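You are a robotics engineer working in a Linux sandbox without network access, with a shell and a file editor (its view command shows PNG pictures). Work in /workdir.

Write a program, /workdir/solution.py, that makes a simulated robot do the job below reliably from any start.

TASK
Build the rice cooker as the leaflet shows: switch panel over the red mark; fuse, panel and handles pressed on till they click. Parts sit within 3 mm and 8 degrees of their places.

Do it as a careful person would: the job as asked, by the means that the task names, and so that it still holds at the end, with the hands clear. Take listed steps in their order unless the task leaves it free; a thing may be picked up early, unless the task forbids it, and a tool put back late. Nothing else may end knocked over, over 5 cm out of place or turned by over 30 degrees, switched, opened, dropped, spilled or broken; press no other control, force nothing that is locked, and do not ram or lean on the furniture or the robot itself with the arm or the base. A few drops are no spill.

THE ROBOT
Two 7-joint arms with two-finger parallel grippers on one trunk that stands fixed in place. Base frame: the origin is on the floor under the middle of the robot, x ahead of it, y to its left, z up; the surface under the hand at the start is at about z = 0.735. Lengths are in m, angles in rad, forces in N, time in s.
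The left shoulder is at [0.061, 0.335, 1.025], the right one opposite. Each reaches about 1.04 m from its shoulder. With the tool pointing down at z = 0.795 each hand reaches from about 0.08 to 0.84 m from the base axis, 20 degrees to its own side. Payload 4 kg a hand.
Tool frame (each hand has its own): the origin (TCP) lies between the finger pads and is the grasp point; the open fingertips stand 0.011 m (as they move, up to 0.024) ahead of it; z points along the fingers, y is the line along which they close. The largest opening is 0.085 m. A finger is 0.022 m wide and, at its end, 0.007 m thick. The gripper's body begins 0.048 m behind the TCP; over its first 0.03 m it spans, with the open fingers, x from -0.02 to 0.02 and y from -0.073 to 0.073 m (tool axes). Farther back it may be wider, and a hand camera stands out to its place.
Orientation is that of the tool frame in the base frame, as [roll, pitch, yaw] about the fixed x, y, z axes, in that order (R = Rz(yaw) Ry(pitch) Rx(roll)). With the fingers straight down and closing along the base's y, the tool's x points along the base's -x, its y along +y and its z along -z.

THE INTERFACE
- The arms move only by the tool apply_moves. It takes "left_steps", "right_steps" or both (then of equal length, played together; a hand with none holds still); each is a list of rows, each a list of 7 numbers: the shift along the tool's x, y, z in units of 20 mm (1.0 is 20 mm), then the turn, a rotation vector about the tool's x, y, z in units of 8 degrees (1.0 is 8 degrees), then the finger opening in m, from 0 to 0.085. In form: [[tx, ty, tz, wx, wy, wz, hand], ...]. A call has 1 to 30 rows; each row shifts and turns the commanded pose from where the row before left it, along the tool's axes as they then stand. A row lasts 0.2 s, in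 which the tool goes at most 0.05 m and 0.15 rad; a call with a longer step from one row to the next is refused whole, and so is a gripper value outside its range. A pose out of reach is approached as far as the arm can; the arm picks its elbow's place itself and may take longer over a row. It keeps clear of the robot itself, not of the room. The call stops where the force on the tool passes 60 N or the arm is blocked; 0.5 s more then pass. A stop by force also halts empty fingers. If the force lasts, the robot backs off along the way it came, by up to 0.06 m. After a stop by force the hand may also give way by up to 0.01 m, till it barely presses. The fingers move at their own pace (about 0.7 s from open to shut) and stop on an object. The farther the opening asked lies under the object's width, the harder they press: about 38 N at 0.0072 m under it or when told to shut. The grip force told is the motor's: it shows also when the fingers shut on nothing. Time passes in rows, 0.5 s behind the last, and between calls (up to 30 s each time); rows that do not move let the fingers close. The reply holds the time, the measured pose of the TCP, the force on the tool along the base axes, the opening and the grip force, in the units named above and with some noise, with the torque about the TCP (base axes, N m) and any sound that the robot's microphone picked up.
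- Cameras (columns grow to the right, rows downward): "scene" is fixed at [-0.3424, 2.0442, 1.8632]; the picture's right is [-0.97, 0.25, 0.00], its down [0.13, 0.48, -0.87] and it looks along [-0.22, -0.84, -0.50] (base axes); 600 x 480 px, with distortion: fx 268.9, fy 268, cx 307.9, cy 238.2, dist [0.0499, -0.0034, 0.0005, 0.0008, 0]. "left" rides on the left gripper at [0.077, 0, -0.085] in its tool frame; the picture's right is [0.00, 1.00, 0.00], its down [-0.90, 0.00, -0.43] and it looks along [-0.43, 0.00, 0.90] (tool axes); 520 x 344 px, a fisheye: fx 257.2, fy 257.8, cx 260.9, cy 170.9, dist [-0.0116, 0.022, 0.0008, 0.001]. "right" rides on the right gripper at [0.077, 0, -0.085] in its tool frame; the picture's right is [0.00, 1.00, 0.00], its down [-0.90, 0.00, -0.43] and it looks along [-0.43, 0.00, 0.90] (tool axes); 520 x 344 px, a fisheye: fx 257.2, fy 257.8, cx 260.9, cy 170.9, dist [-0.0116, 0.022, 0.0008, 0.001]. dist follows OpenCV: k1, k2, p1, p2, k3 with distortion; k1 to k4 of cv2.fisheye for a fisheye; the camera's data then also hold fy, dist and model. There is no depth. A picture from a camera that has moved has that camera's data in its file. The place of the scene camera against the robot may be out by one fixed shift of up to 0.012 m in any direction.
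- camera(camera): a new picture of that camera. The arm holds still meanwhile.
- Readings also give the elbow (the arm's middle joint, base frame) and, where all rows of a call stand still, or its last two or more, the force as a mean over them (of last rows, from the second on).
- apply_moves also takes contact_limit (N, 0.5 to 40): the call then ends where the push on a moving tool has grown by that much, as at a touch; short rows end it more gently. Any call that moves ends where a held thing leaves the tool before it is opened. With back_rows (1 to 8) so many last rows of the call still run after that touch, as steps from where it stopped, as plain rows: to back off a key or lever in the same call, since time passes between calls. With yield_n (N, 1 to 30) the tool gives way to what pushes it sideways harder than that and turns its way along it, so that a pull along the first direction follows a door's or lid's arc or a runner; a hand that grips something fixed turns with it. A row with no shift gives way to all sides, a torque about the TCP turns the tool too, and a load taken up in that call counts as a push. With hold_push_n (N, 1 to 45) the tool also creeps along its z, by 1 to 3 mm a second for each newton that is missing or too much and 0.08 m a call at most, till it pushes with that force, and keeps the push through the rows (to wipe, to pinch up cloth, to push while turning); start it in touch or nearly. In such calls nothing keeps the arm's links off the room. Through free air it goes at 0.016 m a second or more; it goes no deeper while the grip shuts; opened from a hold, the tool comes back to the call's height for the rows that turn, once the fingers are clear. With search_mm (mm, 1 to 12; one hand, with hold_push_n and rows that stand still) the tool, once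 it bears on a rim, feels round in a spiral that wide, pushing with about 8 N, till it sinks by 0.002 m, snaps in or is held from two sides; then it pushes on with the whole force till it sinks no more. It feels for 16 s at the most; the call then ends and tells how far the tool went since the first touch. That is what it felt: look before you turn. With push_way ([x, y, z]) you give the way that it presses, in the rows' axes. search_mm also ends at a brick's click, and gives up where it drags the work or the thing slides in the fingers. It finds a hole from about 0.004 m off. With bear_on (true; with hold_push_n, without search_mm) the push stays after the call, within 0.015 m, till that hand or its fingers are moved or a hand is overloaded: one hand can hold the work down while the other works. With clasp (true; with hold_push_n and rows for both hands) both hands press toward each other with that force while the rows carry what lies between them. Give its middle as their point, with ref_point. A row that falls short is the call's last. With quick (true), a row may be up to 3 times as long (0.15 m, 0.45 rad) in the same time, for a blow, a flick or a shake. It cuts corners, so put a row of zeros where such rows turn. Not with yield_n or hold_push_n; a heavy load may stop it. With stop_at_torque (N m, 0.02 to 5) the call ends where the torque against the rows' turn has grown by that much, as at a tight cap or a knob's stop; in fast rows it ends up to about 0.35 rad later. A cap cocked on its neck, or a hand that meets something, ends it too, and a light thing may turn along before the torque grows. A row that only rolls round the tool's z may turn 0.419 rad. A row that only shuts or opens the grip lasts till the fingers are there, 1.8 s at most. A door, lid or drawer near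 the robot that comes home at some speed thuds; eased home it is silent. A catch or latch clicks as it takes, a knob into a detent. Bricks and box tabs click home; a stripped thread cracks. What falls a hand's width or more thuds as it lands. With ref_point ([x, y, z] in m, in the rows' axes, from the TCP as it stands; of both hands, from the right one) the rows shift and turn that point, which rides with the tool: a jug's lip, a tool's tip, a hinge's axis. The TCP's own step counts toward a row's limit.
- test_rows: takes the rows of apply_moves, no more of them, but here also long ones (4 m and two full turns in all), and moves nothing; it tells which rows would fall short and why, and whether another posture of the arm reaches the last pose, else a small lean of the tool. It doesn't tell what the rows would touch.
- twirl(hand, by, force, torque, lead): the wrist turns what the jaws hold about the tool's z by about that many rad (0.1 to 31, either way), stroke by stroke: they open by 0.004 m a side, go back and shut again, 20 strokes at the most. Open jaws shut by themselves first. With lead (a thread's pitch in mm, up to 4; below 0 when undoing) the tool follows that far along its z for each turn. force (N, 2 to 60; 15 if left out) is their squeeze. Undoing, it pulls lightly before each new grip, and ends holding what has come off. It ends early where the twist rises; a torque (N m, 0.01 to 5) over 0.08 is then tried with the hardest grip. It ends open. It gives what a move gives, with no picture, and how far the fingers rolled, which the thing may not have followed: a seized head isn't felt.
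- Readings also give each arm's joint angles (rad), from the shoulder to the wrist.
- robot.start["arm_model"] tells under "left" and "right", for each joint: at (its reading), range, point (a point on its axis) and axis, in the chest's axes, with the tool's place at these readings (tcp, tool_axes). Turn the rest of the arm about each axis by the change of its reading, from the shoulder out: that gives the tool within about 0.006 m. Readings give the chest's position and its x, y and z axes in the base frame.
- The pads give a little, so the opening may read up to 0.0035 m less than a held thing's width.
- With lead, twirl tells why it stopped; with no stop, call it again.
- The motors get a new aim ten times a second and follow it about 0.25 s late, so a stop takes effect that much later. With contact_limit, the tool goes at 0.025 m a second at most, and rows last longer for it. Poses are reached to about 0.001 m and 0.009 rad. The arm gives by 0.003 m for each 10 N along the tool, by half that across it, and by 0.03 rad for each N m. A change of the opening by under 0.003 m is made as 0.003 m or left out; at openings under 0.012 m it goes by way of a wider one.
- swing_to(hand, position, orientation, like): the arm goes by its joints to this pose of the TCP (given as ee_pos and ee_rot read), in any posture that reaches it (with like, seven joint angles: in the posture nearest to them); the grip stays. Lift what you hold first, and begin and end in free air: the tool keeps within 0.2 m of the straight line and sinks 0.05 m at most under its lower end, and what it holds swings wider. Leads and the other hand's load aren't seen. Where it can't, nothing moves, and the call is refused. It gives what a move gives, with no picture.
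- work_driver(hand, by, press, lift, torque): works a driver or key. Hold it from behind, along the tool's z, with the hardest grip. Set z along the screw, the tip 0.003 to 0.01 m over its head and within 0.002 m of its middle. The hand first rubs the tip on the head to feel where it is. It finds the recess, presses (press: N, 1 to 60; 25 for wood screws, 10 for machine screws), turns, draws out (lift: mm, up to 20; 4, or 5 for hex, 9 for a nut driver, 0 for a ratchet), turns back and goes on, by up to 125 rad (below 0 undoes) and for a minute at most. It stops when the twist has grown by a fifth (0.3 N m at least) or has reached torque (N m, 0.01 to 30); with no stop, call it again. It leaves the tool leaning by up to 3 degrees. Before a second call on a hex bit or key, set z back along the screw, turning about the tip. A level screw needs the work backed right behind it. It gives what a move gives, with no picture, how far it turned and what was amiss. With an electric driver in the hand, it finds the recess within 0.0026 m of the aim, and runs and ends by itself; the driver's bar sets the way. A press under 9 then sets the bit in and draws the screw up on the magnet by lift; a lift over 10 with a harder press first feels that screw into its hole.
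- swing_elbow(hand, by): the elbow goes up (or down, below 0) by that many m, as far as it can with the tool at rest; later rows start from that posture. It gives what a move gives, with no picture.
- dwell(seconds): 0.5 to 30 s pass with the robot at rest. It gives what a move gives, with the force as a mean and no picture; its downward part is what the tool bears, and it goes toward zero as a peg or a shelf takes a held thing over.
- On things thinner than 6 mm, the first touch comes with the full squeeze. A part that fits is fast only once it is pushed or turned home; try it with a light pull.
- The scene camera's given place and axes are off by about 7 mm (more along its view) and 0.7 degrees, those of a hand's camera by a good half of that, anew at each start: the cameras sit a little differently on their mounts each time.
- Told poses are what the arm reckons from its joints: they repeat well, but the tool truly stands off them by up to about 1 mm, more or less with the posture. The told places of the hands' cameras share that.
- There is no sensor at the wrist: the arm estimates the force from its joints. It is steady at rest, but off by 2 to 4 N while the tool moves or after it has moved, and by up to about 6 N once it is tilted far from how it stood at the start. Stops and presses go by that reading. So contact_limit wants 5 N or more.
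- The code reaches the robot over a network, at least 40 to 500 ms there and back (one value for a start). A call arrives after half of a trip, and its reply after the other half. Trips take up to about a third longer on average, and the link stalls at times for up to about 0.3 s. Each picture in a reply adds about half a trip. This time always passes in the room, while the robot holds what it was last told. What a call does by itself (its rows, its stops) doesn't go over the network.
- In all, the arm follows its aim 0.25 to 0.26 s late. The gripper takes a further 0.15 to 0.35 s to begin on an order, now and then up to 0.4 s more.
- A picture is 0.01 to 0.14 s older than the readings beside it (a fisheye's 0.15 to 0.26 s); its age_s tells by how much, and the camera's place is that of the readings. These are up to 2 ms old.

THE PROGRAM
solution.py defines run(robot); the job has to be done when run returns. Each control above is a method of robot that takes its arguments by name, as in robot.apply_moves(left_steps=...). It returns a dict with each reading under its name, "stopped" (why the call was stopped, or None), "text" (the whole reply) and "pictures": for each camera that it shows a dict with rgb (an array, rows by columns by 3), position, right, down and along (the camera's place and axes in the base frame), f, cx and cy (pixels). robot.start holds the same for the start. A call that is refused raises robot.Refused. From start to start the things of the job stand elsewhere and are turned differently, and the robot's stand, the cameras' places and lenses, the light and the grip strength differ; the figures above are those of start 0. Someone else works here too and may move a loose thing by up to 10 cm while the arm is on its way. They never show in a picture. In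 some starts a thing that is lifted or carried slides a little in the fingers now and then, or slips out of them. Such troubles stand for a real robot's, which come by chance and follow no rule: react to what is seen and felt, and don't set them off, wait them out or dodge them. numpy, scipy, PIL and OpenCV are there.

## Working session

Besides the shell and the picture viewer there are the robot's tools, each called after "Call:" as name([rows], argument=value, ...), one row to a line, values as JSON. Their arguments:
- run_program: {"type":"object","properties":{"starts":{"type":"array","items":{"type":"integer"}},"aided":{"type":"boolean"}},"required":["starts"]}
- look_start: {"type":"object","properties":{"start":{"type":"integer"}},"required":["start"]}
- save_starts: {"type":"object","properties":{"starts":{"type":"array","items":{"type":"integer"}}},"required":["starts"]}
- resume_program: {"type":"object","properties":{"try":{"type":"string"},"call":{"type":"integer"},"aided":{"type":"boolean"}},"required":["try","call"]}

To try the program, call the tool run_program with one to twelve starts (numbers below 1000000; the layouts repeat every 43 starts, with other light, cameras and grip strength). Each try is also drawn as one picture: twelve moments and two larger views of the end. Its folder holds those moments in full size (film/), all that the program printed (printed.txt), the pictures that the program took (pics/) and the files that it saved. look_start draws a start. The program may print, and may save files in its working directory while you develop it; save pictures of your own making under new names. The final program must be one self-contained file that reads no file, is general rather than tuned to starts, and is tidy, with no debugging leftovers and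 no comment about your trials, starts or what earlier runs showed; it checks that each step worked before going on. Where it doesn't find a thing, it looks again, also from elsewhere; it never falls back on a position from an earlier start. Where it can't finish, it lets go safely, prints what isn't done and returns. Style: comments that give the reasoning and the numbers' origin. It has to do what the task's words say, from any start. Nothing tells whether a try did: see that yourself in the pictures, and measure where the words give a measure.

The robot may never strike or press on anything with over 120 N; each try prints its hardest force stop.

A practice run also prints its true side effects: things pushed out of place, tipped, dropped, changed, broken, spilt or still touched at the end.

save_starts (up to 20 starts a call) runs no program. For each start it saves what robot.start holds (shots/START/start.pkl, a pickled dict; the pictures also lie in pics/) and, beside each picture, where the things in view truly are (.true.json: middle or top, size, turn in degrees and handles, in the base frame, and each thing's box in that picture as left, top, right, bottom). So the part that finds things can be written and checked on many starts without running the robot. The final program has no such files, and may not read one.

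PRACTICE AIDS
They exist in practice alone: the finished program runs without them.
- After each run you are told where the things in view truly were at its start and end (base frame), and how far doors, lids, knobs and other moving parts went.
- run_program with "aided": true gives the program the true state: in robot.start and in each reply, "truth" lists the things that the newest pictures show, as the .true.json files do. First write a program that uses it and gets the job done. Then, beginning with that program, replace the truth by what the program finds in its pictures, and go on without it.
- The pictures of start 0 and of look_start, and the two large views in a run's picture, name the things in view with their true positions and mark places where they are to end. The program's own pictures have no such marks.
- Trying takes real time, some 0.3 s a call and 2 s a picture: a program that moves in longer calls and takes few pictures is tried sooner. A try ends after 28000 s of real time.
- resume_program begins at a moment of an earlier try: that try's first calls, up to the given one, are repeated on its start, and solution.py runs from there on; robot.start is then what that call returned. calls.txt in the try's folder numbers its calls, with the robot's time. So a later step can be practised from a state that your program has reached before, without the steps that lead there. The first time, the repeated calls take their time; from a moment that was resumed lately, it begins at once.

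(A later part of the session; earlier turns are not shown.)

```bash
cd /workdir && cat src/p2_vision.py
```

```text
# ---------------------------------------------------------------- pictures

def sample(image, pixels, mode=cv2.INTER_LINEAR):
    return cv2.remap(image, pixels.astype(np.float32), None, mode, borderMode=cv2.BORDER_REPLICATE)


class Eye:
    """What is learnt about one hand's camera: how it really sits, and its colour cast."""

    def __init__(self):
        self.error = np.zeros(6)      # shift and turn, in the camera's own axes
        self.gain = np.ones(3)


class Shot:
    """One fisheye picture of a hand camera."""

    def __init__(self, picture, eye, opening):
        self.eye, self.rgb, self.lens = eye, picture["rgb"], picture["dist"]
        self.focal = np.array([picture["f"], picture["fy"]])
        self.centre = np.array([picture["cx"], picture["cy"]])
        axes = np.array([picture["right"], picture["down"], picture["along"]]).T
        self.told = frame(picture["position"], Rotation.from_matrix(axes).as_matrix())
        self.tool = self.told @ inverse(frame(CAMERA, CAMERA_AXES))
        self.screens = hand_screens(opening)

    def imagined_at(self, tool):
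        """The same camera at another pose of the tool, to tell what would be in sight there."""
        shot = copy.copy(self)
        shot.tool, shot.told = tool, tool @ frame(CAMERA, CAMERA_AXES)
        return shot

    @property
    def pose(self):
        return self.told @ frame(self.eye.error[:3], turn(self.eye.error[3:]))

    @property
    def place(self):
        return self.pose[:3, 3]

    @cached_property
    def _light(self):
        """The square root evens out the contrast of edges in light and in shadow."""
        return cv2.GaussianBlur(np.sqrt(self.rgb.astype(np.float32) / 255 + 0.01), (0, 0), 0.6)

    @cached_property
    def _yellow(self):
        """The spring's coils glitter all over; only its hue shows where it ends."""
        _, green, blue = cv2.split(cv2.GaussianBlur(np.float32(self.rgb * self.eye.gain + 10), (0, 0), 0.6))
        return np.dstack([0.3 * np.clip(np.log(green / blue), 0.05, 0.6)] * 3)

    def tones(self, kind):
        """The picture in which to look for the edges of this kind of part."""
        return self._yellow if kind.colour == "gold" else self._light

    def _stretch(self, angle):
        return 1 + sum(k * angle ** (2 * i + 2) for i, k in enumerate(self.lens))

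    def project(self, points):
        local = carry(inverse(self.pose), points)
        off_axis = np.hypot(local[..., 0], local[..., 1]) + 1e-12
        angle = np.minimum(np.arctan2(off_axis, local[..., 2]), 1.6)
        return self.centre + self.focal * local[..., :2] * (angle * self._stretch(angle) / off_axis)[..., None]

    def rays(self, pixels):
        flat = (pixels - self.centre) / self.focal
        angle = stretched = np.linalg.norm(flat, axis=-1)
        for _ in range(4):
            angle = stretched / self._stretch(angle)
        local = np.concatenate([unit(flat) * np.sin(angle)[..., None], np.cos(angle)[..., None]], -1)
        return local @ self.pose[:3, :3].T

    def covers(self, pixels):
        """The picture's corners are black from 1.05 focal lengths on."""
        size = np.array(self.rgb.shape[1::-1])
        return (np.all((pixels > 4) & (pixels < size - 5), axis=-1)
                & (np.linalg.norm((pixels - self.centre) / self.focal, axis=-1) < 1.02))

    def free_run(self, rays, things):
        """How far the rays go before they meet the hand or one of the things."""
        eye, local = carry(inverse(self.tool), self.place), rays @ self.tool[:3, :3]
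        return np.min([box.hit(eye, local) for box in self.screens]
                      + [thing.hit(self.place, rays) for thing in things], axis=0)

    def open_view(self, things):
        """A mask of the picture: 1 where neither the hand nor one of the things is in the way."""
        shape = self.rgb.shape[1::-1]
        grid = np.stack(np.meshgrid(*[np.arange(1.5, size, 4) for size in shape]), -1)
        pixels = grid.reshape(-1, 2)
        free = self.covers(pixels) & np.isinf(self.free_run(self.rays(pixels), things))
        return cv2.resize(free.reshape(grid.shape[:2]).astype(np.float32), shape)

    def shows(self, points, things):
        length = np.linalg.norm(points - self.place, axis=1)
        return (self.covers(self.project(points))
                & (self.free_run(unit(points - self.place), things) > length - 0.5 * MM))

    def edges_of(self, thing, others):
        """The thing's edge samples that should be in sight, in its own frame."""
        eye = carry(inverse(thing.pose), self.place)
        edges = np.vstack([thing.kind.edges] + [tube.flanks(eye) for tube in thing.kind.flanked])
        return edges[self.shows(carry(thing.pose, edges[:, :3]), [thing, *others])]

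    def outline(self, pose, edges):
        """Pixels of the edge samples, and their normals (inward) in the picture."""
        pixels = self.project(carry(pose, edges[:, :3]))
        along = unit(self.project(carry(pose, edges[:, :3] + 0.1 * MM * edges[:, 3:6])) - pixels)
        return pixels, np.c_[along[:, 1], -along[:, 0]]

    def colour_at(self, points):
        return sample(self.rgb, self.project(points)[None])[0] * self.eye.gain


# ---------------------------------------------------------------- fitting a part's pose to its edges

FAINT = 0.025       # a step in tone over one pixel that stands clear of the cameras' grain

Fit = namedtuple("Fit", "share count")    # the share of the visible edge samples that were found


def edge_strength(steps, polarity):
    """The strength of steps in tone (last axis: colours), nil where they go the wrong way."""
    wrong = polarity * steps.sum(-1) < 0
    return np.where(wrong, 0, np.linalg.norm(steps, axis=-1))


def snap(tones, pixels, normals, polarity, reach):
    """The strongest edge within reach of each pixel along its normal: offset and strength."""
    offsets = np.arange(-reach - 0.75, reach + 0.76, 0.25)
    path = pixels[:, None] + offsets[:, None] * normals[:, None]
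    sideways = 0.7 * normals[:, None, ::-1] * (1, -1)
    profile = sum(sample(tones, path + k * sideways, cv2.INTER_CUBIC) for k in (-1, 0, 1)) / 3
    strength = edge_strength(profile[:, 4:] - profile[:, :-4], polarity[:, None])
    before, at, after = strength[:, :-2], strength[:, 1:-1], strength[:, 2:]
    offsets = offsets[3:-3]
    # Only true peaks count, and of two alike the nearer one.
    rank = np.where((at >= before) & (at > after), at, 0) * np.exp(-0.5 * (offsets / reach) ** 2)
    best = np.arange(len(pixels)), rank.argmax(1)
    bend = before[best] - 2 * at[best] + after[best] - 1e-9
    shift = np.clip(0.5 * (before[best] - after[best]) / bend, -1, 1)
    return offsets[best[1]] + 0.25 * shift, np.where(rank[best] > 0, at[best], 0)


def sweep(thing, shots, others, spans, axes=np.eye(3)):
    """Move the thing to the best of a grid of poses. spans: {degree of freedom: values}."""
    steps = np.zeros((np.prod([len(values) for values in spans.values()]), 6))
    steps[:, list(spans)] = list(itertools.product(*spans.values()))
    score = np.zeros(len(steps))
    turns, group = np.unique(steps[:, 3:], axis=0, return_inverse=True)
    for shot in shots:
        smooth = cv2.GaussianBlur(shot.tones(thing.kind), (0, 0), 0.7)
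        slopes = [cv2.Sobel(smooth, -1, 1 - i, i, scale=1 / 8) for i in range(2)]
        for index, rotation in enumerate(turns):
            turned = Thing(thing.kind, nudged(thing.pose, np.r_[0, 0, 0, rotation], axes, thing.middle))
            edges = shot.edges_of(turned, others)
            if len(edges) == 0:
                continue
            members = group.ravel() == index
            _, normals = shot.outline(turned.pose, edges)
            pixels = shot.project(carry(turned.pose, edges[:, :3]) + (steps[members, :3] @ axes.T)[:, None])
            slope = sum(sample(slopes[i], pixels) * normals[:, i, None] for i in range(2))
            strength = edge_strength(slope, edges[:, 6])
            # A blank surface scores about 0.25, and so must an edge that is out of sight.
            score[members] += (strength / (strength + FAINT) - 0.25).sum(1)
    thing.pose = nudged(thing.pose, steps[score.argmax()], axes, thing.middle)


def refine(things, shots, others, doubt, axes=np.eye(3), mount=np.zeros(6), reaches=(3, 2, 1.5, 1.5)):
    """Least-squares fit of the things' poses to the edges near their outlines.

    doubt: how far off each of the six degrees of freedom (in these axes) may be; 0 holds it.
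    mount: the same for the cameras' mounts, which are then fitted along with the things."""
    eyes = list(dict.fromkeys(shot.eye for shot in shots))
    starts, errors = [(thing.pose, thing.middle) for thing in things], [eye.error for eye in eyes]
    scale = np.array([doubt] * len(things) + [mount] * len(eyes), float)
    free = np.nonzero(scale)

    def adopt(values):
        steps = np.zeros(scale.shape)
        steps[free] = values * scale[free]
        for thing, (start, pivot), step in zip(things, starts, steps):
            thing.pose = nudged(start, step, axes, pivot)
        for eye, error, step in zip(eyes, errors, steps[len(things):]):
            eye.error = error + step

    def misses():
        return np.concatenate([((shot.project(carry(thing.pose, points)) - found) * normals).sum(1)
                               for shot, thing, points, found, normals in matches])

    values = np.zeros(len(free[0]))
    for reach in reaches:
        matches, strengths = [], []
        for shot, thing in itertools.product(shots, things):
            edges = shot.edges_of(thing, [other for other in things + others if other is not thing])
            if len(edges):
                pixels, normals = shot.outline(thing.pose, edges)
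                offset, strength = snap(shot.tones(thing.kind), pixels, normals, edges[:, 6], reach)
                matches.append((shot, thing, edges[:, :3], pixels + offset[:, None] * normals, normals))
                strengths.append(strength)
        if not matches:
            return Fit(0, 0)
        strength, miss, slopes = np.concatenate(strengths), misses(), []
        for probe in np.eye(len(values)) * 1e-3:
            adopt(values + probe)
            slopes.append((misses() - miss) / 1e-3)
        slopes, change = np.reshape(slopes, (len(values), len(miss))).T, np.zeros(len(values))
        for _ in range(5):
            # Neighbouring samples err together, so each counts as good to one pixel only.
            weight = strength ** 2 / (strength ** 2 + (2 * FAINT) ** 2)
            weight = weight / (1 + ((miss + slopes @ change) / (reach / 3)) ** 2)
            change = -np.linalg.solve(slopes.T * weight @ slopes + np.eye(len(values)),
                                      slopes.T @ (weight * miss) + values)
        values = values + change
        adopt(values)
    return Fit(np.mean((np.abs(misses()) < 0.8) & (strength > FAINT)), len(strength))


def settle(thing, shots, others, shift=6 * MM, swing=6 * DEG):
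    """Fit a thing that rests on something level and is within shift and swing of its pose."""
    kind = thing.kind
    upright_round = kind.round and abs(thing.pose[2, 2]) > 0.9
    slides = np.linspace(-shift, shift, 2 * int(np.ceil(shift / (1.2 * MM))) + 1)
    swings = np.linspace(-swing, swing, 2 * int(np.ceil(swing * kind.reach / (2.5 * MM))) + 1)
    sweep(thing, shots, others, {0: slides, 1: slides, 5: [0] if upright_round else swings})
    return refine([thing], shots, others, (3 * MM, 3 * MM, 0, 0, 0, 0 if upright_round else 5 * DEG))
```

```bash
cd /workdir && cat src/p2b_find.py src/p3_arm.py
```

```text
# ---------------------------------------------------------------- finding things

class Area:
    """A grid of level places, for pictures redrawn as if from straight above."""

    def __init__(self, low, high, cell):
        self.cell = cell
        self.places = np.stack(np.meshgrid(*map(np.arange, low, high, (cell, cell))), -1)

    def pixels(self, shot, z):
        """Where the shot shows each place at that height (worked out coarsely, then spread)."""
        shape = self.places.shape[1::-1]
        coarse = cv2.resize(self.places, (shape[0] // 3, shape[1] // 3))
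        return cv2.resize(shot.project(np.dstack([coarse, np.full(coarse.shape[:2], z)])), shape)


MAT_COLOUR = np.array([98, 122, 140])         # every camera's colours are scaled to show it so


def find_mat(shots):
    """The pose of the blue mat, or None; the cameras' colour casts are set by it."""
    area = Area((0.1, -0.9), (1.1, 0.7), 5 * MM)
    votes = np.zeros(area.places.shape[:2], np.float32)
    for shot in shots:
        pixels = area.pixels(shot, BENCH_Z)
        rgb = sample(cv2.GaussianBlur(shot.rgb, (0, 0), 1), pixels)
        red, green, blue = np.moveaxis(np.log(rgb + 4.0), -1, 0)
        seen = (sample(shot.open_view([]), pixels) > 0.5) & (rgb[..., 1] > 70)
        # Whatever the cast, the mat is the bluest large thing; wood is 0.6 less blue in the log.
        blueness = blue - red - np.percentile((blue - red)[seen], 95)
        mat = seen & (blueness > -0.13)
        votes += mat.astype(float) - (seen & (blueness < -0.5))
        shot.eye.gain = MAT_COLOUR / np.median(rgb[mat], axis=0)
    best, pose = 0.25, None                   # a quarter of the mat must have been seen
    offsets = np.stack(np.meshgrid(*[np.arange(-80, 81) * area.cell] * 2), -1)
    for heading in np.arange(-20, 21) * DEG:
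        inside = np.all(np.abs(offsets @ turn(heading * Z)[:2, :2]) < MAT_HALF, axis=-1)
        score = cv2.filter2D(votes, -1, np.float32(inside / inside.sum()), borderType=cv2.BORDER_CONSTANT)
        if score.max() > best:
            place = area.places[np.unravel_index(score.argmax(), score.shape)]
            best, pose = score.max(), frame((*place, BENCH_Z), turn(heading * Z))
    return pose


def has_colour(thing, shots, others):
    """Whether the pictures show the thing's colour where it is thought to be."""
    points, seen = carry(thing.pose, thing.kind.core), []
    for shot in shots:
        shown = shot.shows(points, others)
        if shown.mean() > 0.3:
            seen.append(np.median(shot.colour_at(points[shown]), axis=0))
    if not seen:
        return False
    red, green, blue = np.median(seen, axis=0) + 4
    grey = 0.75 < red / green < 1.35 and 0.8 < green / blue < 1.3
    return {"dark": grey and green < 125, "pale": grey and green > 85, "red": red > 1.6 * green,
            "orange": red > 1.1 * green > 1.3 * blue, "gold": green > 1.1 * blue}[thing.kind.colour]


def edge_field(kind, area, shots, masks, z):
    """The edges that lie at this height, as vectors of twice their direction, so that light
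    and dark sides count alike. Edges at other heights do not line up between the pictures."""
    total, weight = 0, 0.7
    for shot, mask in zip(shots, masks):
        pixels = area.pixels(shot, z)
        tones = sample(shot.tones(kind), pixels)
        dx, dy = (cv2.Sobel(tones, -1, 1 - i, i, scale=1 / 8) for i in range(2))
        field = np.dstack([cv2.transform(part, np.ones((1, 3))) for part in (dx * dx - dy * dy, 2 * dx * dy)])
        field /= (cv2.magnitude(*cv2.split(field)) + FAINT ** 2)[..., None]
        # A picture counts less from 0.3 m on, where its pixels grow larger than the grid's.
        square = ((area.places - shot.place[:2]) ** 2).sum(-1) + (shot.place[2] - z) ** 2
        seen = np.float32(sample(mask, pixels) * np.minimum(1, 0.3 ** 2 / square))[..., None]
        total, weight = total + field * seen, weight + seen
    return cv2.GaussianBlur(total / weight, (0, 0), 0.8)


def likely_places(kind, rest, area, shots, masks):
    """Scores and poses on the bench at which the part's upper outline matches the edges best."""
    model, above = Thing(kind, resting(kind, 0, 0, 0, rest)), np.array([0, 0, 100.0])
    upright = rest[2, 2] > 0.9
    edges = np.vstack([kind.edges] + [tube.flanks(100 * rest[2]) for tube in kind.flanked if not upright])
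    points, tangents = carry(model.pose, edges[:, :3]), edges[:, 3:6] @ rest.T
    upper = model.hit(above, unit(points - above)) > np.linalg.norm(points - above, axis=1) - MM
    levels = np.round(points[:, 2] / MM).astype(int)
    level = max(set(levels[upper]), key=lambda value: (levels[upper] == value).sum() + value / 5)
    chosen = upper & (np.abs(levels - level) < 2)
    field = edge_field(kind, area, shots, masks, level * MM)
    # The large parts have round outlines; their heading is looked for afterwards.
    circular = kind in LARGE or (kind.round and upright)
    headings = [0] if circular else np.arange(0, (2 if kind is LEVER else 1) * np.pi, 3 * MM / kind.reach)
    half, scores = int(kind.reach / area.cell) + 2, []
    for heading in headings:
        axes = turn(heading * Z)
        column, row = np.round(points[chosen] @ axes[:2].T / area.cell).astype(int).T + half
        doubled = 2 * np.arctan2(*(tangents[chosen] @ axes[1::-1].T).T) + np.pi
        stencil = np.zeros((2 * half + 1, 2 * half + 1, 2), np.float32)
        np.add.at(stencil, (row, column), np.c_[np.cos(doubled), np.sin(doubled)] / len(row))
        scores.append(sum(cv2.filter2D(field[..., i], -1, stencil[..., i], borderType=cv2.BORDER_CONSTANT)
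                          for i in range(2)))
    score, best = np.max(scores, axis=0), np.argmax(scores, axis=0)
    peaks = np.argwhere((score == cv2.dilate(score, np.ones((11, 11)))) & (score > 0.12))
    return [(score[peak], resting(kind, *area.places[peak], headings[best[peak]], rest))
            for peak in map(tuple, peaks)]


def collide(thing, other):
    """Whether two things on the bench would take up the same room; the large ones are round."""
    return any(np.linalg.norm((carry(a.pose, a.kind.core) - b.middle)[:, :2], axis=1).min() < b.kind.high[1]
               if b.kind in LARGE else b.distance(carry(a.pose, a.kind.core)).min() < 2 * MM
               for a, b in ((thing, other), (other, thing)))


def candidates(kind, area, shots, others):
    """Things of this kind that the pictures may show in the area, the likeliest first."""
    masks = [shot.open_view(others) for shot in shots]
    found = sorted((place for rest in kind.rests for place in likely_places(kind, rest, area, shots, masks)),
                   key=lambda place: -place[0])
    for _, pose in found[:60]:
        thing = Thing(kind, pose)
        if has_colour(thing, shots, others) and not any(collide(thing, other) for other in others):
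            yield thing


def nearest(shots, thing, count):
    """The pictures that show the thing best."""
    points = carry(thing.pose, thing.kind.core)
    return sorted(shots, key=lambda shot: -shot.shows(points, []).mean()
                  / np.linalg.norm(shot.place - thing.middle) ** 2)[:count]


def find_heading(thing, shots, others):
    if not thing.kind.round:
        sweep(thing, nearest(shots, thing, 4), others,
              {5: np.arange(0, 2 * np.pi / thing.kind.folds, 3 * DEG)})


# The task gives 4 mm and 0.4 degrees for the error of a hand camera's mount.
MOUNT_DOUBT = np.r_[[3 * MM] * 3, [0.4 * DEG] * 3]
ON_BENCH = np.array([4 * MM, 4 * MM, 0, 0, 0, 5 * DEG])


def calibrate(things, shots, others):
    """Fit the large parts and the cameras' mounts together. The pictures face different ways,
    so a mount's error cannot hide in the parts' places."""
    for reaches in ((8, 8, 6, 6, 4), (4, 3, 2, 1.5, 1.5)):
        for thing in things:
            find_heading(thing, shots, [other for other in things + others if other is not thing])
        fit = refine(things, shots, others, ON_BENCH, mount=MOUNT_DOUBT, reaches=reaches)
    return fit


def mark_pixels(mark, pose, shot, others):
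    """How many pixels the mark takes up in the picture; 0 if it is hidden or nearly edge-on."""
    points = carry(pose, np.vstack([mark.light, mark.dark]))
    toward = shot.place - points.mean(0)
    facing = unit(toward) @ pose[:3, :3] @ mark.normal
    if facing < 0.4 or not shot.shows(points, others).all():
        return 0
    return facing * mark.size * shot.focal[0] / np.linalg.norm(toward)


def read_faces(thing, shots, others):
    """A block's outline is the same after a half turn about any axis. Of these poses the thing
    takes the one that its marks bear out best. Returns its lead over the next different one."""
    kind, ranked = thing.kind, []
    for axis in (0 * X, X, Y, Z):
        pose, score = thing.pose @ nudged(np.eye(4), np.r_[0, 0, 0, np.pi * axis], np.eye(3), kind.middle), 0
        for mark, shot in itertools.product(kind.marks, shots):
            pixels = mark_pixels(mark, pose, shot, others)
            if pixels > 2:
                light, dark = (shot.colour_at(carry(pose, points))[:, mark.channel] + 4
                               for points in (mark.light, mark.dark))
                contrast = np.log(np.percentile(light, 75) / np.percentile(dark, 25))
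                print("    mark", axis, mark.normal, round(pixels, 1), round(contrast, 2))  #dev
                score += min(pixels - 2, 2) * np.clip(2 * contrast / mark.contrast - 2, -1, 1)
        ranked.append((score, pose))
    ranked.sort(key=lambda entry: -entry[0])
    best, thing.pose = ranked[0]
    return best - next(score for score, pose in ranked
                       if min(apart(pose, thing.pose @ alike)[1] for alike in kind.alike) > 1)


# ---------------------------------------------------------------- arms

OPEN = 85 * MM
STRETCH = 0.725         # shoulder to wrist: 10 mm short of a straight arm
FOLDED = 0.315          # the same with the elbow 0.2 rad short of its limit
PACE, TURNING = 45 * MM, 0.14                 # a row may take 50 mm and 0.15 rad
TOUCH = 6               # N: the least contact that the arm tells from its own motion
FINGERS_DOWN = np.diag([-1.0, 1, -1])


def tool_axes(heading, lean=(0, 0, 0)):
    """Fingers down with the camera facing along the heading, then leant by a level turn."""
    return turn(lean) @ turn(heading * Z) @ FINGERS_DOWN


def heading_and_lean(pose):
    hinge = np.cross(-Z, pose[:3, 2])
    lean = unit(hinge) * np.arctan2(np.linalg.norm(hinge), -pose[2, 2])
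    level = turn(-lean) @ pose[:3, :3] @ FINGERS_DOWN
    return np.arctan2(level[1, 0], level[0, 0]), lean


def glide(start, end, laps=0, pace=PACE):
    """Poses, one a row, on the straight line; laps adds whole turns to the shortest turn."""
    (heading, lean), (last_heading, last_lean) = heading_and_lean(start), heading_and_lean(end)
    swing = (last_heading - heading + np.pi) % (2 * np.pi) - np.pi + 2 * np.pi * laps
    shift, tip = end[:3, 3] - start[:3, 3], last_lean - lean
    count = 1 + int(max(np.linalg.norm(shift) / pace, np.hypot(swing, np.linalg.norm(tip)) / TURNING))
    return [frame(start[:3, 3] + share * shift, tool_axes(heading + share * swing, lean + share * tip))
            for share in np.arange(1, count + 1) / count]


class Chain:
    """The joints of one arm, from the robot's own model of it."""

    def __init__(self, model, chest):
        self.zero, self.limits = np.array(model["at"]), np.array(model["range"])
        self.axes = unit(np.array(model["axis"]) @ chest[:3, :3].T)
        self.points = carry(chest, np.array(model["point"]))
        self.tool = chest @ frame(
            model["tcp"], Rotation.from_matrix(np.transpose(model["tool_axes"])).as_matrix())
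        self.shoulder = self.points[1]

    def forward(self, angles):
        """The tool's pose, and a point and the direction of each joint's axis."""
        rotation, shift, points, axes = np.eye(3), np.zeros(3), [], []
        for axis, point, change in zip(self.axes, self.points, angles - self.zero):
            points.append(rotation @ point + shift)
            axes.append(rotation @ axis)
            rotation = rotation @ turn(axis * change)
            shift = points[-1] - rotation @ point
        return frame(shift, rotation) @ self.tool, np.array(points), np.array(axes)

    def follow(self, angles, poses, spare):
        """The joint angles and elbow places on the way through these poses, or None where a
        joint gets nearer to its limit than spare. Like the robot, it moves the joints least."""
        least = np.minimum(self.limits[:, 0] + spare, angles - 0.01)
        most = np.maximum(self.limits[:, 1] - spare, angles + 0.01)
        elbows = []
        for pose in poses:
            for _ in range(2):
                tool, points, axes = self.forward(angles)
                miss = np.r_[pose[:3, 3] - tool[:3, 3],
                             cv2.Rodrigues(pose[:3, :3] @ tool[:3, :3].T)[0][:, 0]]
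                rates = np.c_[np.cross(axes, tool[:3, 3] - points), axes]
                angles = angles + rates @ np.linalg.solve(rates.T @ rates + 1e-4 * np.eye(6), miss)
            if np.any(angles < least) or np.any(angles > most):
                return None
            elbows.append(points[3])
        return angles, np.array(elbows)

    def stretch(self, pose):
        return np.linalg.norm(pose[:3, 3] - WRIST * pose[:3, 2] - self.shoulder)

    def drawn_in(self, pose):
        """The pose, shifted level toward the shoulder as far as is needed to reach it."""
        out = pose[:3, 3] - WRIST * pose[:3, 2] - self.shoulder
        excess = np.linalg.norm(out[:2]) - np.sqrt(max(STRETCH ** 2 - out[2] ** 2, 0))
        return frame(-max(excess, 0) * unit(out * (1, 1, 0))) @ pose


class Hand:
    """One arm with its gripper and camera."""

    def __init__(self, robot, side):
        self.robot, self.side, self.eye = robot, side, Eye()
        start = robot.start
        self.chain = Chain(start["arm_model"][side],
                           frame(start["chest position"], np.transpose(start["chest axes"])))
        self.load = self.hold = None          # what it carries, and that thing's pose in the tool
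        self.clicked = False
        self.read(start)
        self.aim, self.asked = self.pose, OPEN
        self.shot = Shot(start["pictures"][side], self.eye, OPEN)

    def read(self, reply):
        def own(name):
            return np.array(reply[f"{self.side}_{name}"])

        self.pose = frame(own("ee_pos"), Rotation.from_euler("xyz", own("ee_rot")).as_matrix())
        self.angles, self.opening, self.stopped = own("joint angles"), float(own("opening")), reply["stopped"]
        self.clicked |= any(sound in reply.get("heard", "") for sound in ("snap", "click"))
        if self.load:
            self.load.pose = self.pose @ self.hold

    def _send(self, poses, **options):
        """One call that goes through the poses, one a row."""
        rows = []
        for before, after in zip([self.aim] + poses, poses):
            step = inverse(before) @ after
            rows.append([*(step[:3, 3] / (20 * MM)).tolist(),
                         *(turn_vector(step[:3, :3]) / (8 * DEG)).tolist(), float(self.asked)])
        self.read(self.robot.apply_moves(**{f"{self.side}_steps": rows}, **options))
        self.aim = self.pose if self.stopped else poses[-1]

    def play(self, poses):
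        """Go through the poses in free air."""
        for first in range(0, len(poses), 30):
            self._send(poses[first:first + 30])
            if self.stopped:
                raise Trouble(f"the {self.side} hand was {self.stopped}")
            # Rows count from the commanded pose, which the arm trails by up to 0.5 mm. So the
            # aim is kept by reckoning, and only drawn toward the readings.
            trail = self.pose[:3, 3] - self.aim[:3, 3]
            trust = 1 if np.linalg.norm(trail) > 1.5 * MM else 0.25
            twist = turn_vector(self.pose[:3, :3] @ self.aim[:3, :3].T)
            self.aim = nudged(self.aim, trust * np.r_[trail, twist], np.eye(3), self.aim[:3, 3])

    def ease_to(self, pose, pace=8 * MM):
        """A slow straight move with two rows of rest, that ends within 0.3 mm."""
        self.play(glide(self.aim, pose, pace=pace) + [pose, pose])

    def sink_to(self, height, pace):
        """Go straight down to this height, or to the first touch; it ends without pressing."""
        line = self.aim
        poses = glide(line, raised(line, height - line[2, 3]), pace=pace)
        for first in range(0, len(poses), 30):
            self._send(poses[first:first + 30], contact_limit=TOUCH)
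            if self.stopped:
                self.aim = raised(line, self.pose[2, 3] - line[2, 3])
                return
        if self.pose[2, 3] > height + MM:
            self._send([raised(self.aim, self.pose[2, 3] - height - 0.5 * MM)])

    def push(self, force, **search):
        """Press straight down with this force for some seconds; the push ends with the call."""
        self._send([self.aim] * 8, hold_push_n=force, push_way=(-self.aim[2, :3]).tolist(), **search)
        self.aim = self.pose

    def grip(self, opening):
        self.asked = np.clip(opening, 0, OPEN)
        self._send([self.aim] * 2)

    def lift_elbow(self):
        """The elbow creeps sideways from move to move; at its highest it is clear of the wall."""
        elbow, wrist = self.chain.forward(self.angles)[1][[3, 5]] - self.chain.shoulder
        if abs(elbow @ unit(np.cross(wrist, Z))) > 60 * MM:
            self.read(self.robot.swing_elbow(hand=self.side, by=0.2))
            self.aim = self.pose

    def look(self):
        self.shot = Shot(self.robot.camera(camera=self.side)["pictures"][self.side], self.eye, self.opening)
        return self.shot
```

```bash
cd /workdir && cat src/p4_plan.py
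```

```text
# ---------------------------------------------------------------- ways through the room

WIDE_BERTH = 18 * MM    # kept from everything on the way over the bench


class Bench:
    """All that is known to stand on and around the bench."""

    def __init__(self, mat, hands):
        self.mat, self.hands, self.things = mat, hands, []
        self.furniture = [Thing(WALL, mat), Thing(NEXT_PLACE, mat), Thing(LEAFLET, mat @ LEAFLET_ON_MAT)]

    def besides(self, *things):
        return [thing for thing in self.things if thing not in things]

    def above(self, x, y, z, heading):
        """A pose of the tool over the mat; from its middle in mm, heading in degrees."""
        return self.mat @ frame(np.array([x, y, z]) * MM, tool_axes(heading * DEG))

    def home(self, hand):
        """Where a hand waits while the other one works: aside, but far enough out that the
        upper arm does not stand upright, where the shoulder's joints line up."""
        return self.above(-200, 520, 170, -90) if hand.side == "left" else self.above(-225, -250, 170, 90)

    def gap(self, hand, poses, balls, ignore=None):
        """The least distance (up to 30 mm) of these balls, riding on the tool, from anything."""
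        poses = np.array(poses)
        points = (balls[:, :3] @ poses[:, :3, :3].transpose(0, 2, 1) + poses[:, None, :3, 3]).reshape(-1, 3)
        radii = np.tile(balls[:, 3], len(poses))
        idle = [Thing(IDLE_HAND, frame(self.home(other)[:3, 3])) for other in self.hands if other is not hand]
        least = min(30 * MM, (points[:, 2] - radii).min() - BENCH_Z)
        for thing in self.besides(ignore) + self.furniture + idle:
            local = carry(inverse(thing.pose), points)
            near = np.maximum(thing.kind.low - local, local - thing.kind.high).max(1) - radii < least
            if near.any():
                least = min(least, (thing.distance(points[near]) - radii[near]).min())
        return least

    def follow(self, hand, angles, poses, spare):
        """The joint angles after these poses, or None if a joint or the wall is in the way."""
        if max(map(hand.chain.stretch, poses)) > STRETCH + 3 * MM:
            return None
        result = hand.chain.follow(angles, poses, spare)
        if result and self.furniture[0].distance(result[1]).min() > 70 * MM:
            return result[0]
        return None

    def way(self, hand, start, angles, goal, opening, load=None, hold=None, spare=0.05):
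        """Legs (up, over, down) as low as is safe, and the joint angles at their end; or None."""
        balls = hand_balls(opening)
        if load:
            balls = np.vstack([balls, np.c_[carry(hold, load.kind.skin), np.zeros(len(load.kind.skin))]])

        def clear(first, last, laps, margin):
            return self.gap(hand, [first] + glide(first, last, laps, 12 * MM), balls, load) >= margin

        tight = min(0.5 * MM, self.gap(hand, [start, goal], balls, load) - 0.5 * MM)
        for laps in (0, 1, -1):
            if self.follow(hand, angles, [*map(hand.chain.drawn_in, glide(start, goal, laps))], spare) is None:
                continue
            for level in np.arange(min(start[2, 3], goal[2, 3]), BENCH_Z + 0.36, 15 * MM):
                first, last = (hand.chain.drawn_in(raised(pose, max(level - pose[2, 3], 0)))
                               for pose in (start, goal))
                if not (clear(first, last, laps, WIDE_BERTH) and clear(start, first, 0, tight)
                        and clear(last, goal, 0, tight)):
                    continue
                legs = [glide(start, first), [*map(hand.chain.drawn_in, glide(first, last, laps))],
                        glide(last, goal)]
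                legs = [leg for leg, before in zip(legs, (start, first, last))
                        if not np.allclose(leg[-1], before, atol=1e-4)]
                end = self.follow(hand, angles, sum(legs, [start]), spare)
                if end is not None:
                    return legs, end
        return None


# ---------------------------------------------------------------- choosing hand and grip

HOVER = 45 * MM         # from this far above its grip the hand looks at a part once more
Grip = namedtuple("Grip", "pose width opening cost")      # pose: the tool's, in the part's frame
Move = namedtuple("Move", "hand grip goal")
TURNED = [np.eye(3), ON_SIDE, ON_SIDE.T, ON_SIDE @ ON_SIDE]       # the rests that a part is turned to


def up_of(pose):
    """Which of its own axes points up."""
    return tuple(np.round(pose[2, :3]))


def level_grips(kind, pinch, up):
    """Fingertip places, tool axes and costs for lifting a part and setting it down as it is.
    The hand leans only about the line along which the fingers close, so the pads stay flat."""
    heights = kind.skin @ up
    for y, lean in itertools.product((pinch.direction, -pinch.direction), (0, 7, -7, 14, -14, 21, -21, 28, -28)):
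        z = -np.cos(lean * DEG) * up - np.sin(lean * DEG) * np.cross(y, up)
        # The leaning pad's lower corner goes as deep as the bite allows.
        lowest = max(heights.max() - kind.bite, heights.min() + 1.5 * MM)
        depth = heights.max() - lowest - PAD * abs(np.sin(lean * DEG))
        if depth > 2.5 * MM:
            # The pad's middle line crosses the pinch half way down the gripped stretch.
            crossing = pinch.point + (heights.max() - depth / 2 - pinch.point @ up) * up
            yield crossing - z * depth / 2 / (z @ up), y, z, pinch.cost + abs(lean) / 20


def tipping_grips(kind, pinch, up, up_after):
    """The same for a quarter turn: the hand leans by about half of it at either end."""
    for y, lean in itertools.product((pinch.direction, -pinch.direction), (35, 40, 45, 50, 55)):
        z = -np.cos(lean * DEG) * up - np.sin(lean * DEG) * up_after
        lowest = [max((kind.skin @ axis).max() - 25 * MM, (kind.skin @ axis).min() + 1.5 * MM)
                  + PAD * abs(np.cross(y, z) @ axis) for axis in (up, up_after)]
        yield np.linalg.solve([up, up_after, y], [*lowest, pinch.point @ y]), y, z, 0


@cache
def grips(kind, up, up_after):
    """The grips for lifting a part with one of its axes up and setting it down with the same
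    or the next one up."""
    up, up_after, found = np.array(up), np.array(up_after), []
    for pinch in kind.pinches:
        slant = max(abs(pinch.direction @ up), abs(pinch.direction @ up_after))
        if slant < 0.1 and up @ up_after > 0.5:
            options = level_grips(kind, pinch, up)
        elif slant < 0.1 and up @ up_after > -0.5 and not pinch.cost:
            options = tipping_grips(kind, pinch, up, up_after)
        elif kind is POT and up @ Z > 0.5 < up_after @ Z:
            z = unit(np.cross(pinch.direction, np.cross(pinch.direction, Z)))
            options = [(pinch.point, side * pinch.direction, z, 0) for side in (1, -1)]
        else:
            continue
        opening = min(pinch.width + kind.spare, OPEN)
        balls = hand_balls(opening)
        for tip, y, z, cost in options:
            pose = frame(tip - tip_ahead(pinch.width) * z, np.array([np.cross(y, z), y, z]).T)
            if (kind.distance(carry(pose, balls[:, :3])) - balls[:, 3]).min() > 1 * MM:
                found.append(Grip(pose, pinch.width, opening, cost))
    return found


class Planner:
    def __init__(self, bench):
        self.bench = bench

    def crowding(self, hand, thing, pose, opening):
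        """The cost of bringing the fingers straight down to this pose: nil with 8 mm of room."""
        balls = hand_balls(opening)
        if self.bench.gap(hand, [pose], balls, thing) < 0.5 * MM:
            return np.inf
        gap = self.bench.gap(hand, [raised(pose, h * MM) for h in (6, 14, 24, 34, 45, 60, 80)], balls, thing)
        return np.inf if gap < 1.5 * MM else max(8 * MM - gap, 0) / (3 * MM)

    def feasible(self, thing, move, hover):
        """Whether the joints can go the whole way with room to spare."""
        hand, grip, goal = move
        pick, put = thing.pose @ grip.pose, goal @ grip.pose
        pose, angles = hand.aim, hand.angles
        for end, height, load in ((pick, HOVER, None), (put, hover, thing)):
            way = self.bench.way(hand, pose, angles, raised(end, height), grip.width if load else grip.opening,
                                 load, inverse(grip.pose), spare=0.2)
            pose = raised(end, height)
            angles = way and self.bench.follow(hand, way[1], glide(pose, end) + glide(end, pose), 0.2)
            if angles is None:
                return False
        return True

    def moves(self, thing, goals, hover=HOVER):
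        """The moves that bring the thing to one of the goals in one grip: the best for each goal,
        the cheapest first. Room and joints are checked only for those that come to the top."""
        queue, known, done, order = [], {}, set(), itertools.count()
        for index, goal in enumerate(goals):
            swing = apart(thing.pose, goal)[1]
            for grip, hand in itertools.product(grips(thing.kind, up_of(thing.pose), up_of(goal)), self.bench.hands):
                pick, put = thing.pose @ grip.pose, goal @ grip.pose
                stretches = hand.chain.stretch(raised(pick, HOVER)), hand.chain.stretch(raised(put, hover))
                leeway = min(STRETCH - max(stretches), min(stretches) - FOLDED)
                if leeway > 4 * MM:
                    cost = (grip.cost + 0.2 * swing + 0.1 * apart(hand.aim, pick)[1]
                            + max(1 - leeway / (40 * MM), 0))
                    queue.append((cost, next(order), False, index, Move(hand, grip, goal)))
        heapq.heapify(queue)
        failures = 0
        while queue and failures < 40:
            cost, _, checked, index, move = heapq.heappop(queue)
            if index in done:
                continue
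            if not checked:
                for place, opening in ((thing.pose, move.grip.opening), (move.goal, move.grip.width + thing.kind.release)):
                    pose = place @ move.grip.pose
                    key = move.hand.side, opening, np.round(pose + 1e-6, 4).tobytes()
                    if key not in known:
                        known[key] = self.crowding(move.hand, thing, pose, opening)
                    cost += known[key]
                if cost < np.inf:
                    heapq.heappush(queue, (cost, next(order), True, index, move))
            elif self.feasible(thing, move, hover):
                done.add(index)
                yield move
            else:
                failures += 1

    def free_spots(self, thing):
        """Places on the bench with room around them, best where both hands reach well."""
        grid = np.array(list(itertools.product(range(-260, 61, 20), range(-240, 301, 20), [10]))) * MM
        places = carry(self.bench.mat, grid)
        room = np.min([np.linalg.norm((places - other.middle)[:, :2], axis=1) - other.kind.high[0]
                       if other.kind in LARGE else other.distance(places)
                       for other in self.bench.besides(thing)], axis=0)
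        room -= thing.kind.high[0] if thing.kind in LARGE else thing.kind.reach
        far = np.max([np.linalg.norm(places - hand.chain.shoulder, axis=1) for hand in self.bench.hands], axis=0)
        worth = np.minimum(room, 70 * MM) - 0.15 * far - 0.1 * np.linalg.norm(places - thing.middle, axis=1)
        spots = []
        for index in np.argsort(-worth):
            if room[index] > 12 * MM and all(np.linalg.norm(places[index, :2] - spot) > 70 * MM for spot in spots):
                spots.append(places[index, :2])
        return spots[:8]

    def set_downs(self, thing, rest):
        """Moves that lay the thing on a free spot, resting as given."""
        for spot in self.free_spots(thing):
            goals = [resting(thing.kind, *spot, heading * DEG, rest) for heading in range(0, 360, 30)]
            yield from itertools.islice(self.moves(thing, goals), 1 if thing.kind.round else 4)

    def chain(self, thing, seats, hover, shifts):
        """The first move of a chain that seats the thing: quarter turns until it is the right way
        up, with so many plain shifts among them, and then the move to the seat. Or None."""
        def turns_left(axes):
            return min(round(1 - axes[2, :3] @ seat[2, :3]) for seat in seats)

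        start = thing.pose
        if turns_left(start) == 0 and shifts == 0:
            return next(self.moves(thing, [seat for seat in seats if up_of(seat) == up_of(start)], hover), None)
        options = [(rest, shifts) for rest in TURNED if turns_left(rest) == turns_left(start) - 1]
        if shifts:
            options.append((start[:3, :3], shifts - 1))
        try:
            for rest, shifts_left in options:
                for move in itertools.islice(self.set_downs(thing, rest), 8):
                    thing.pose = move.goal
                    if self.chain(thing, seats, hover, shifts_left):
                        return move
                    thing.pose = start
        finally:
            thing.pose = start
        return None

    def next_move(self, thing, seats, hover):
        for shifts in range(3):
            move = self.chain(thing, seats, hover, shifts)
            if move:
                return move
        raise Trouble(f"no grip brings the {thing.kind.name} to its seat")
```

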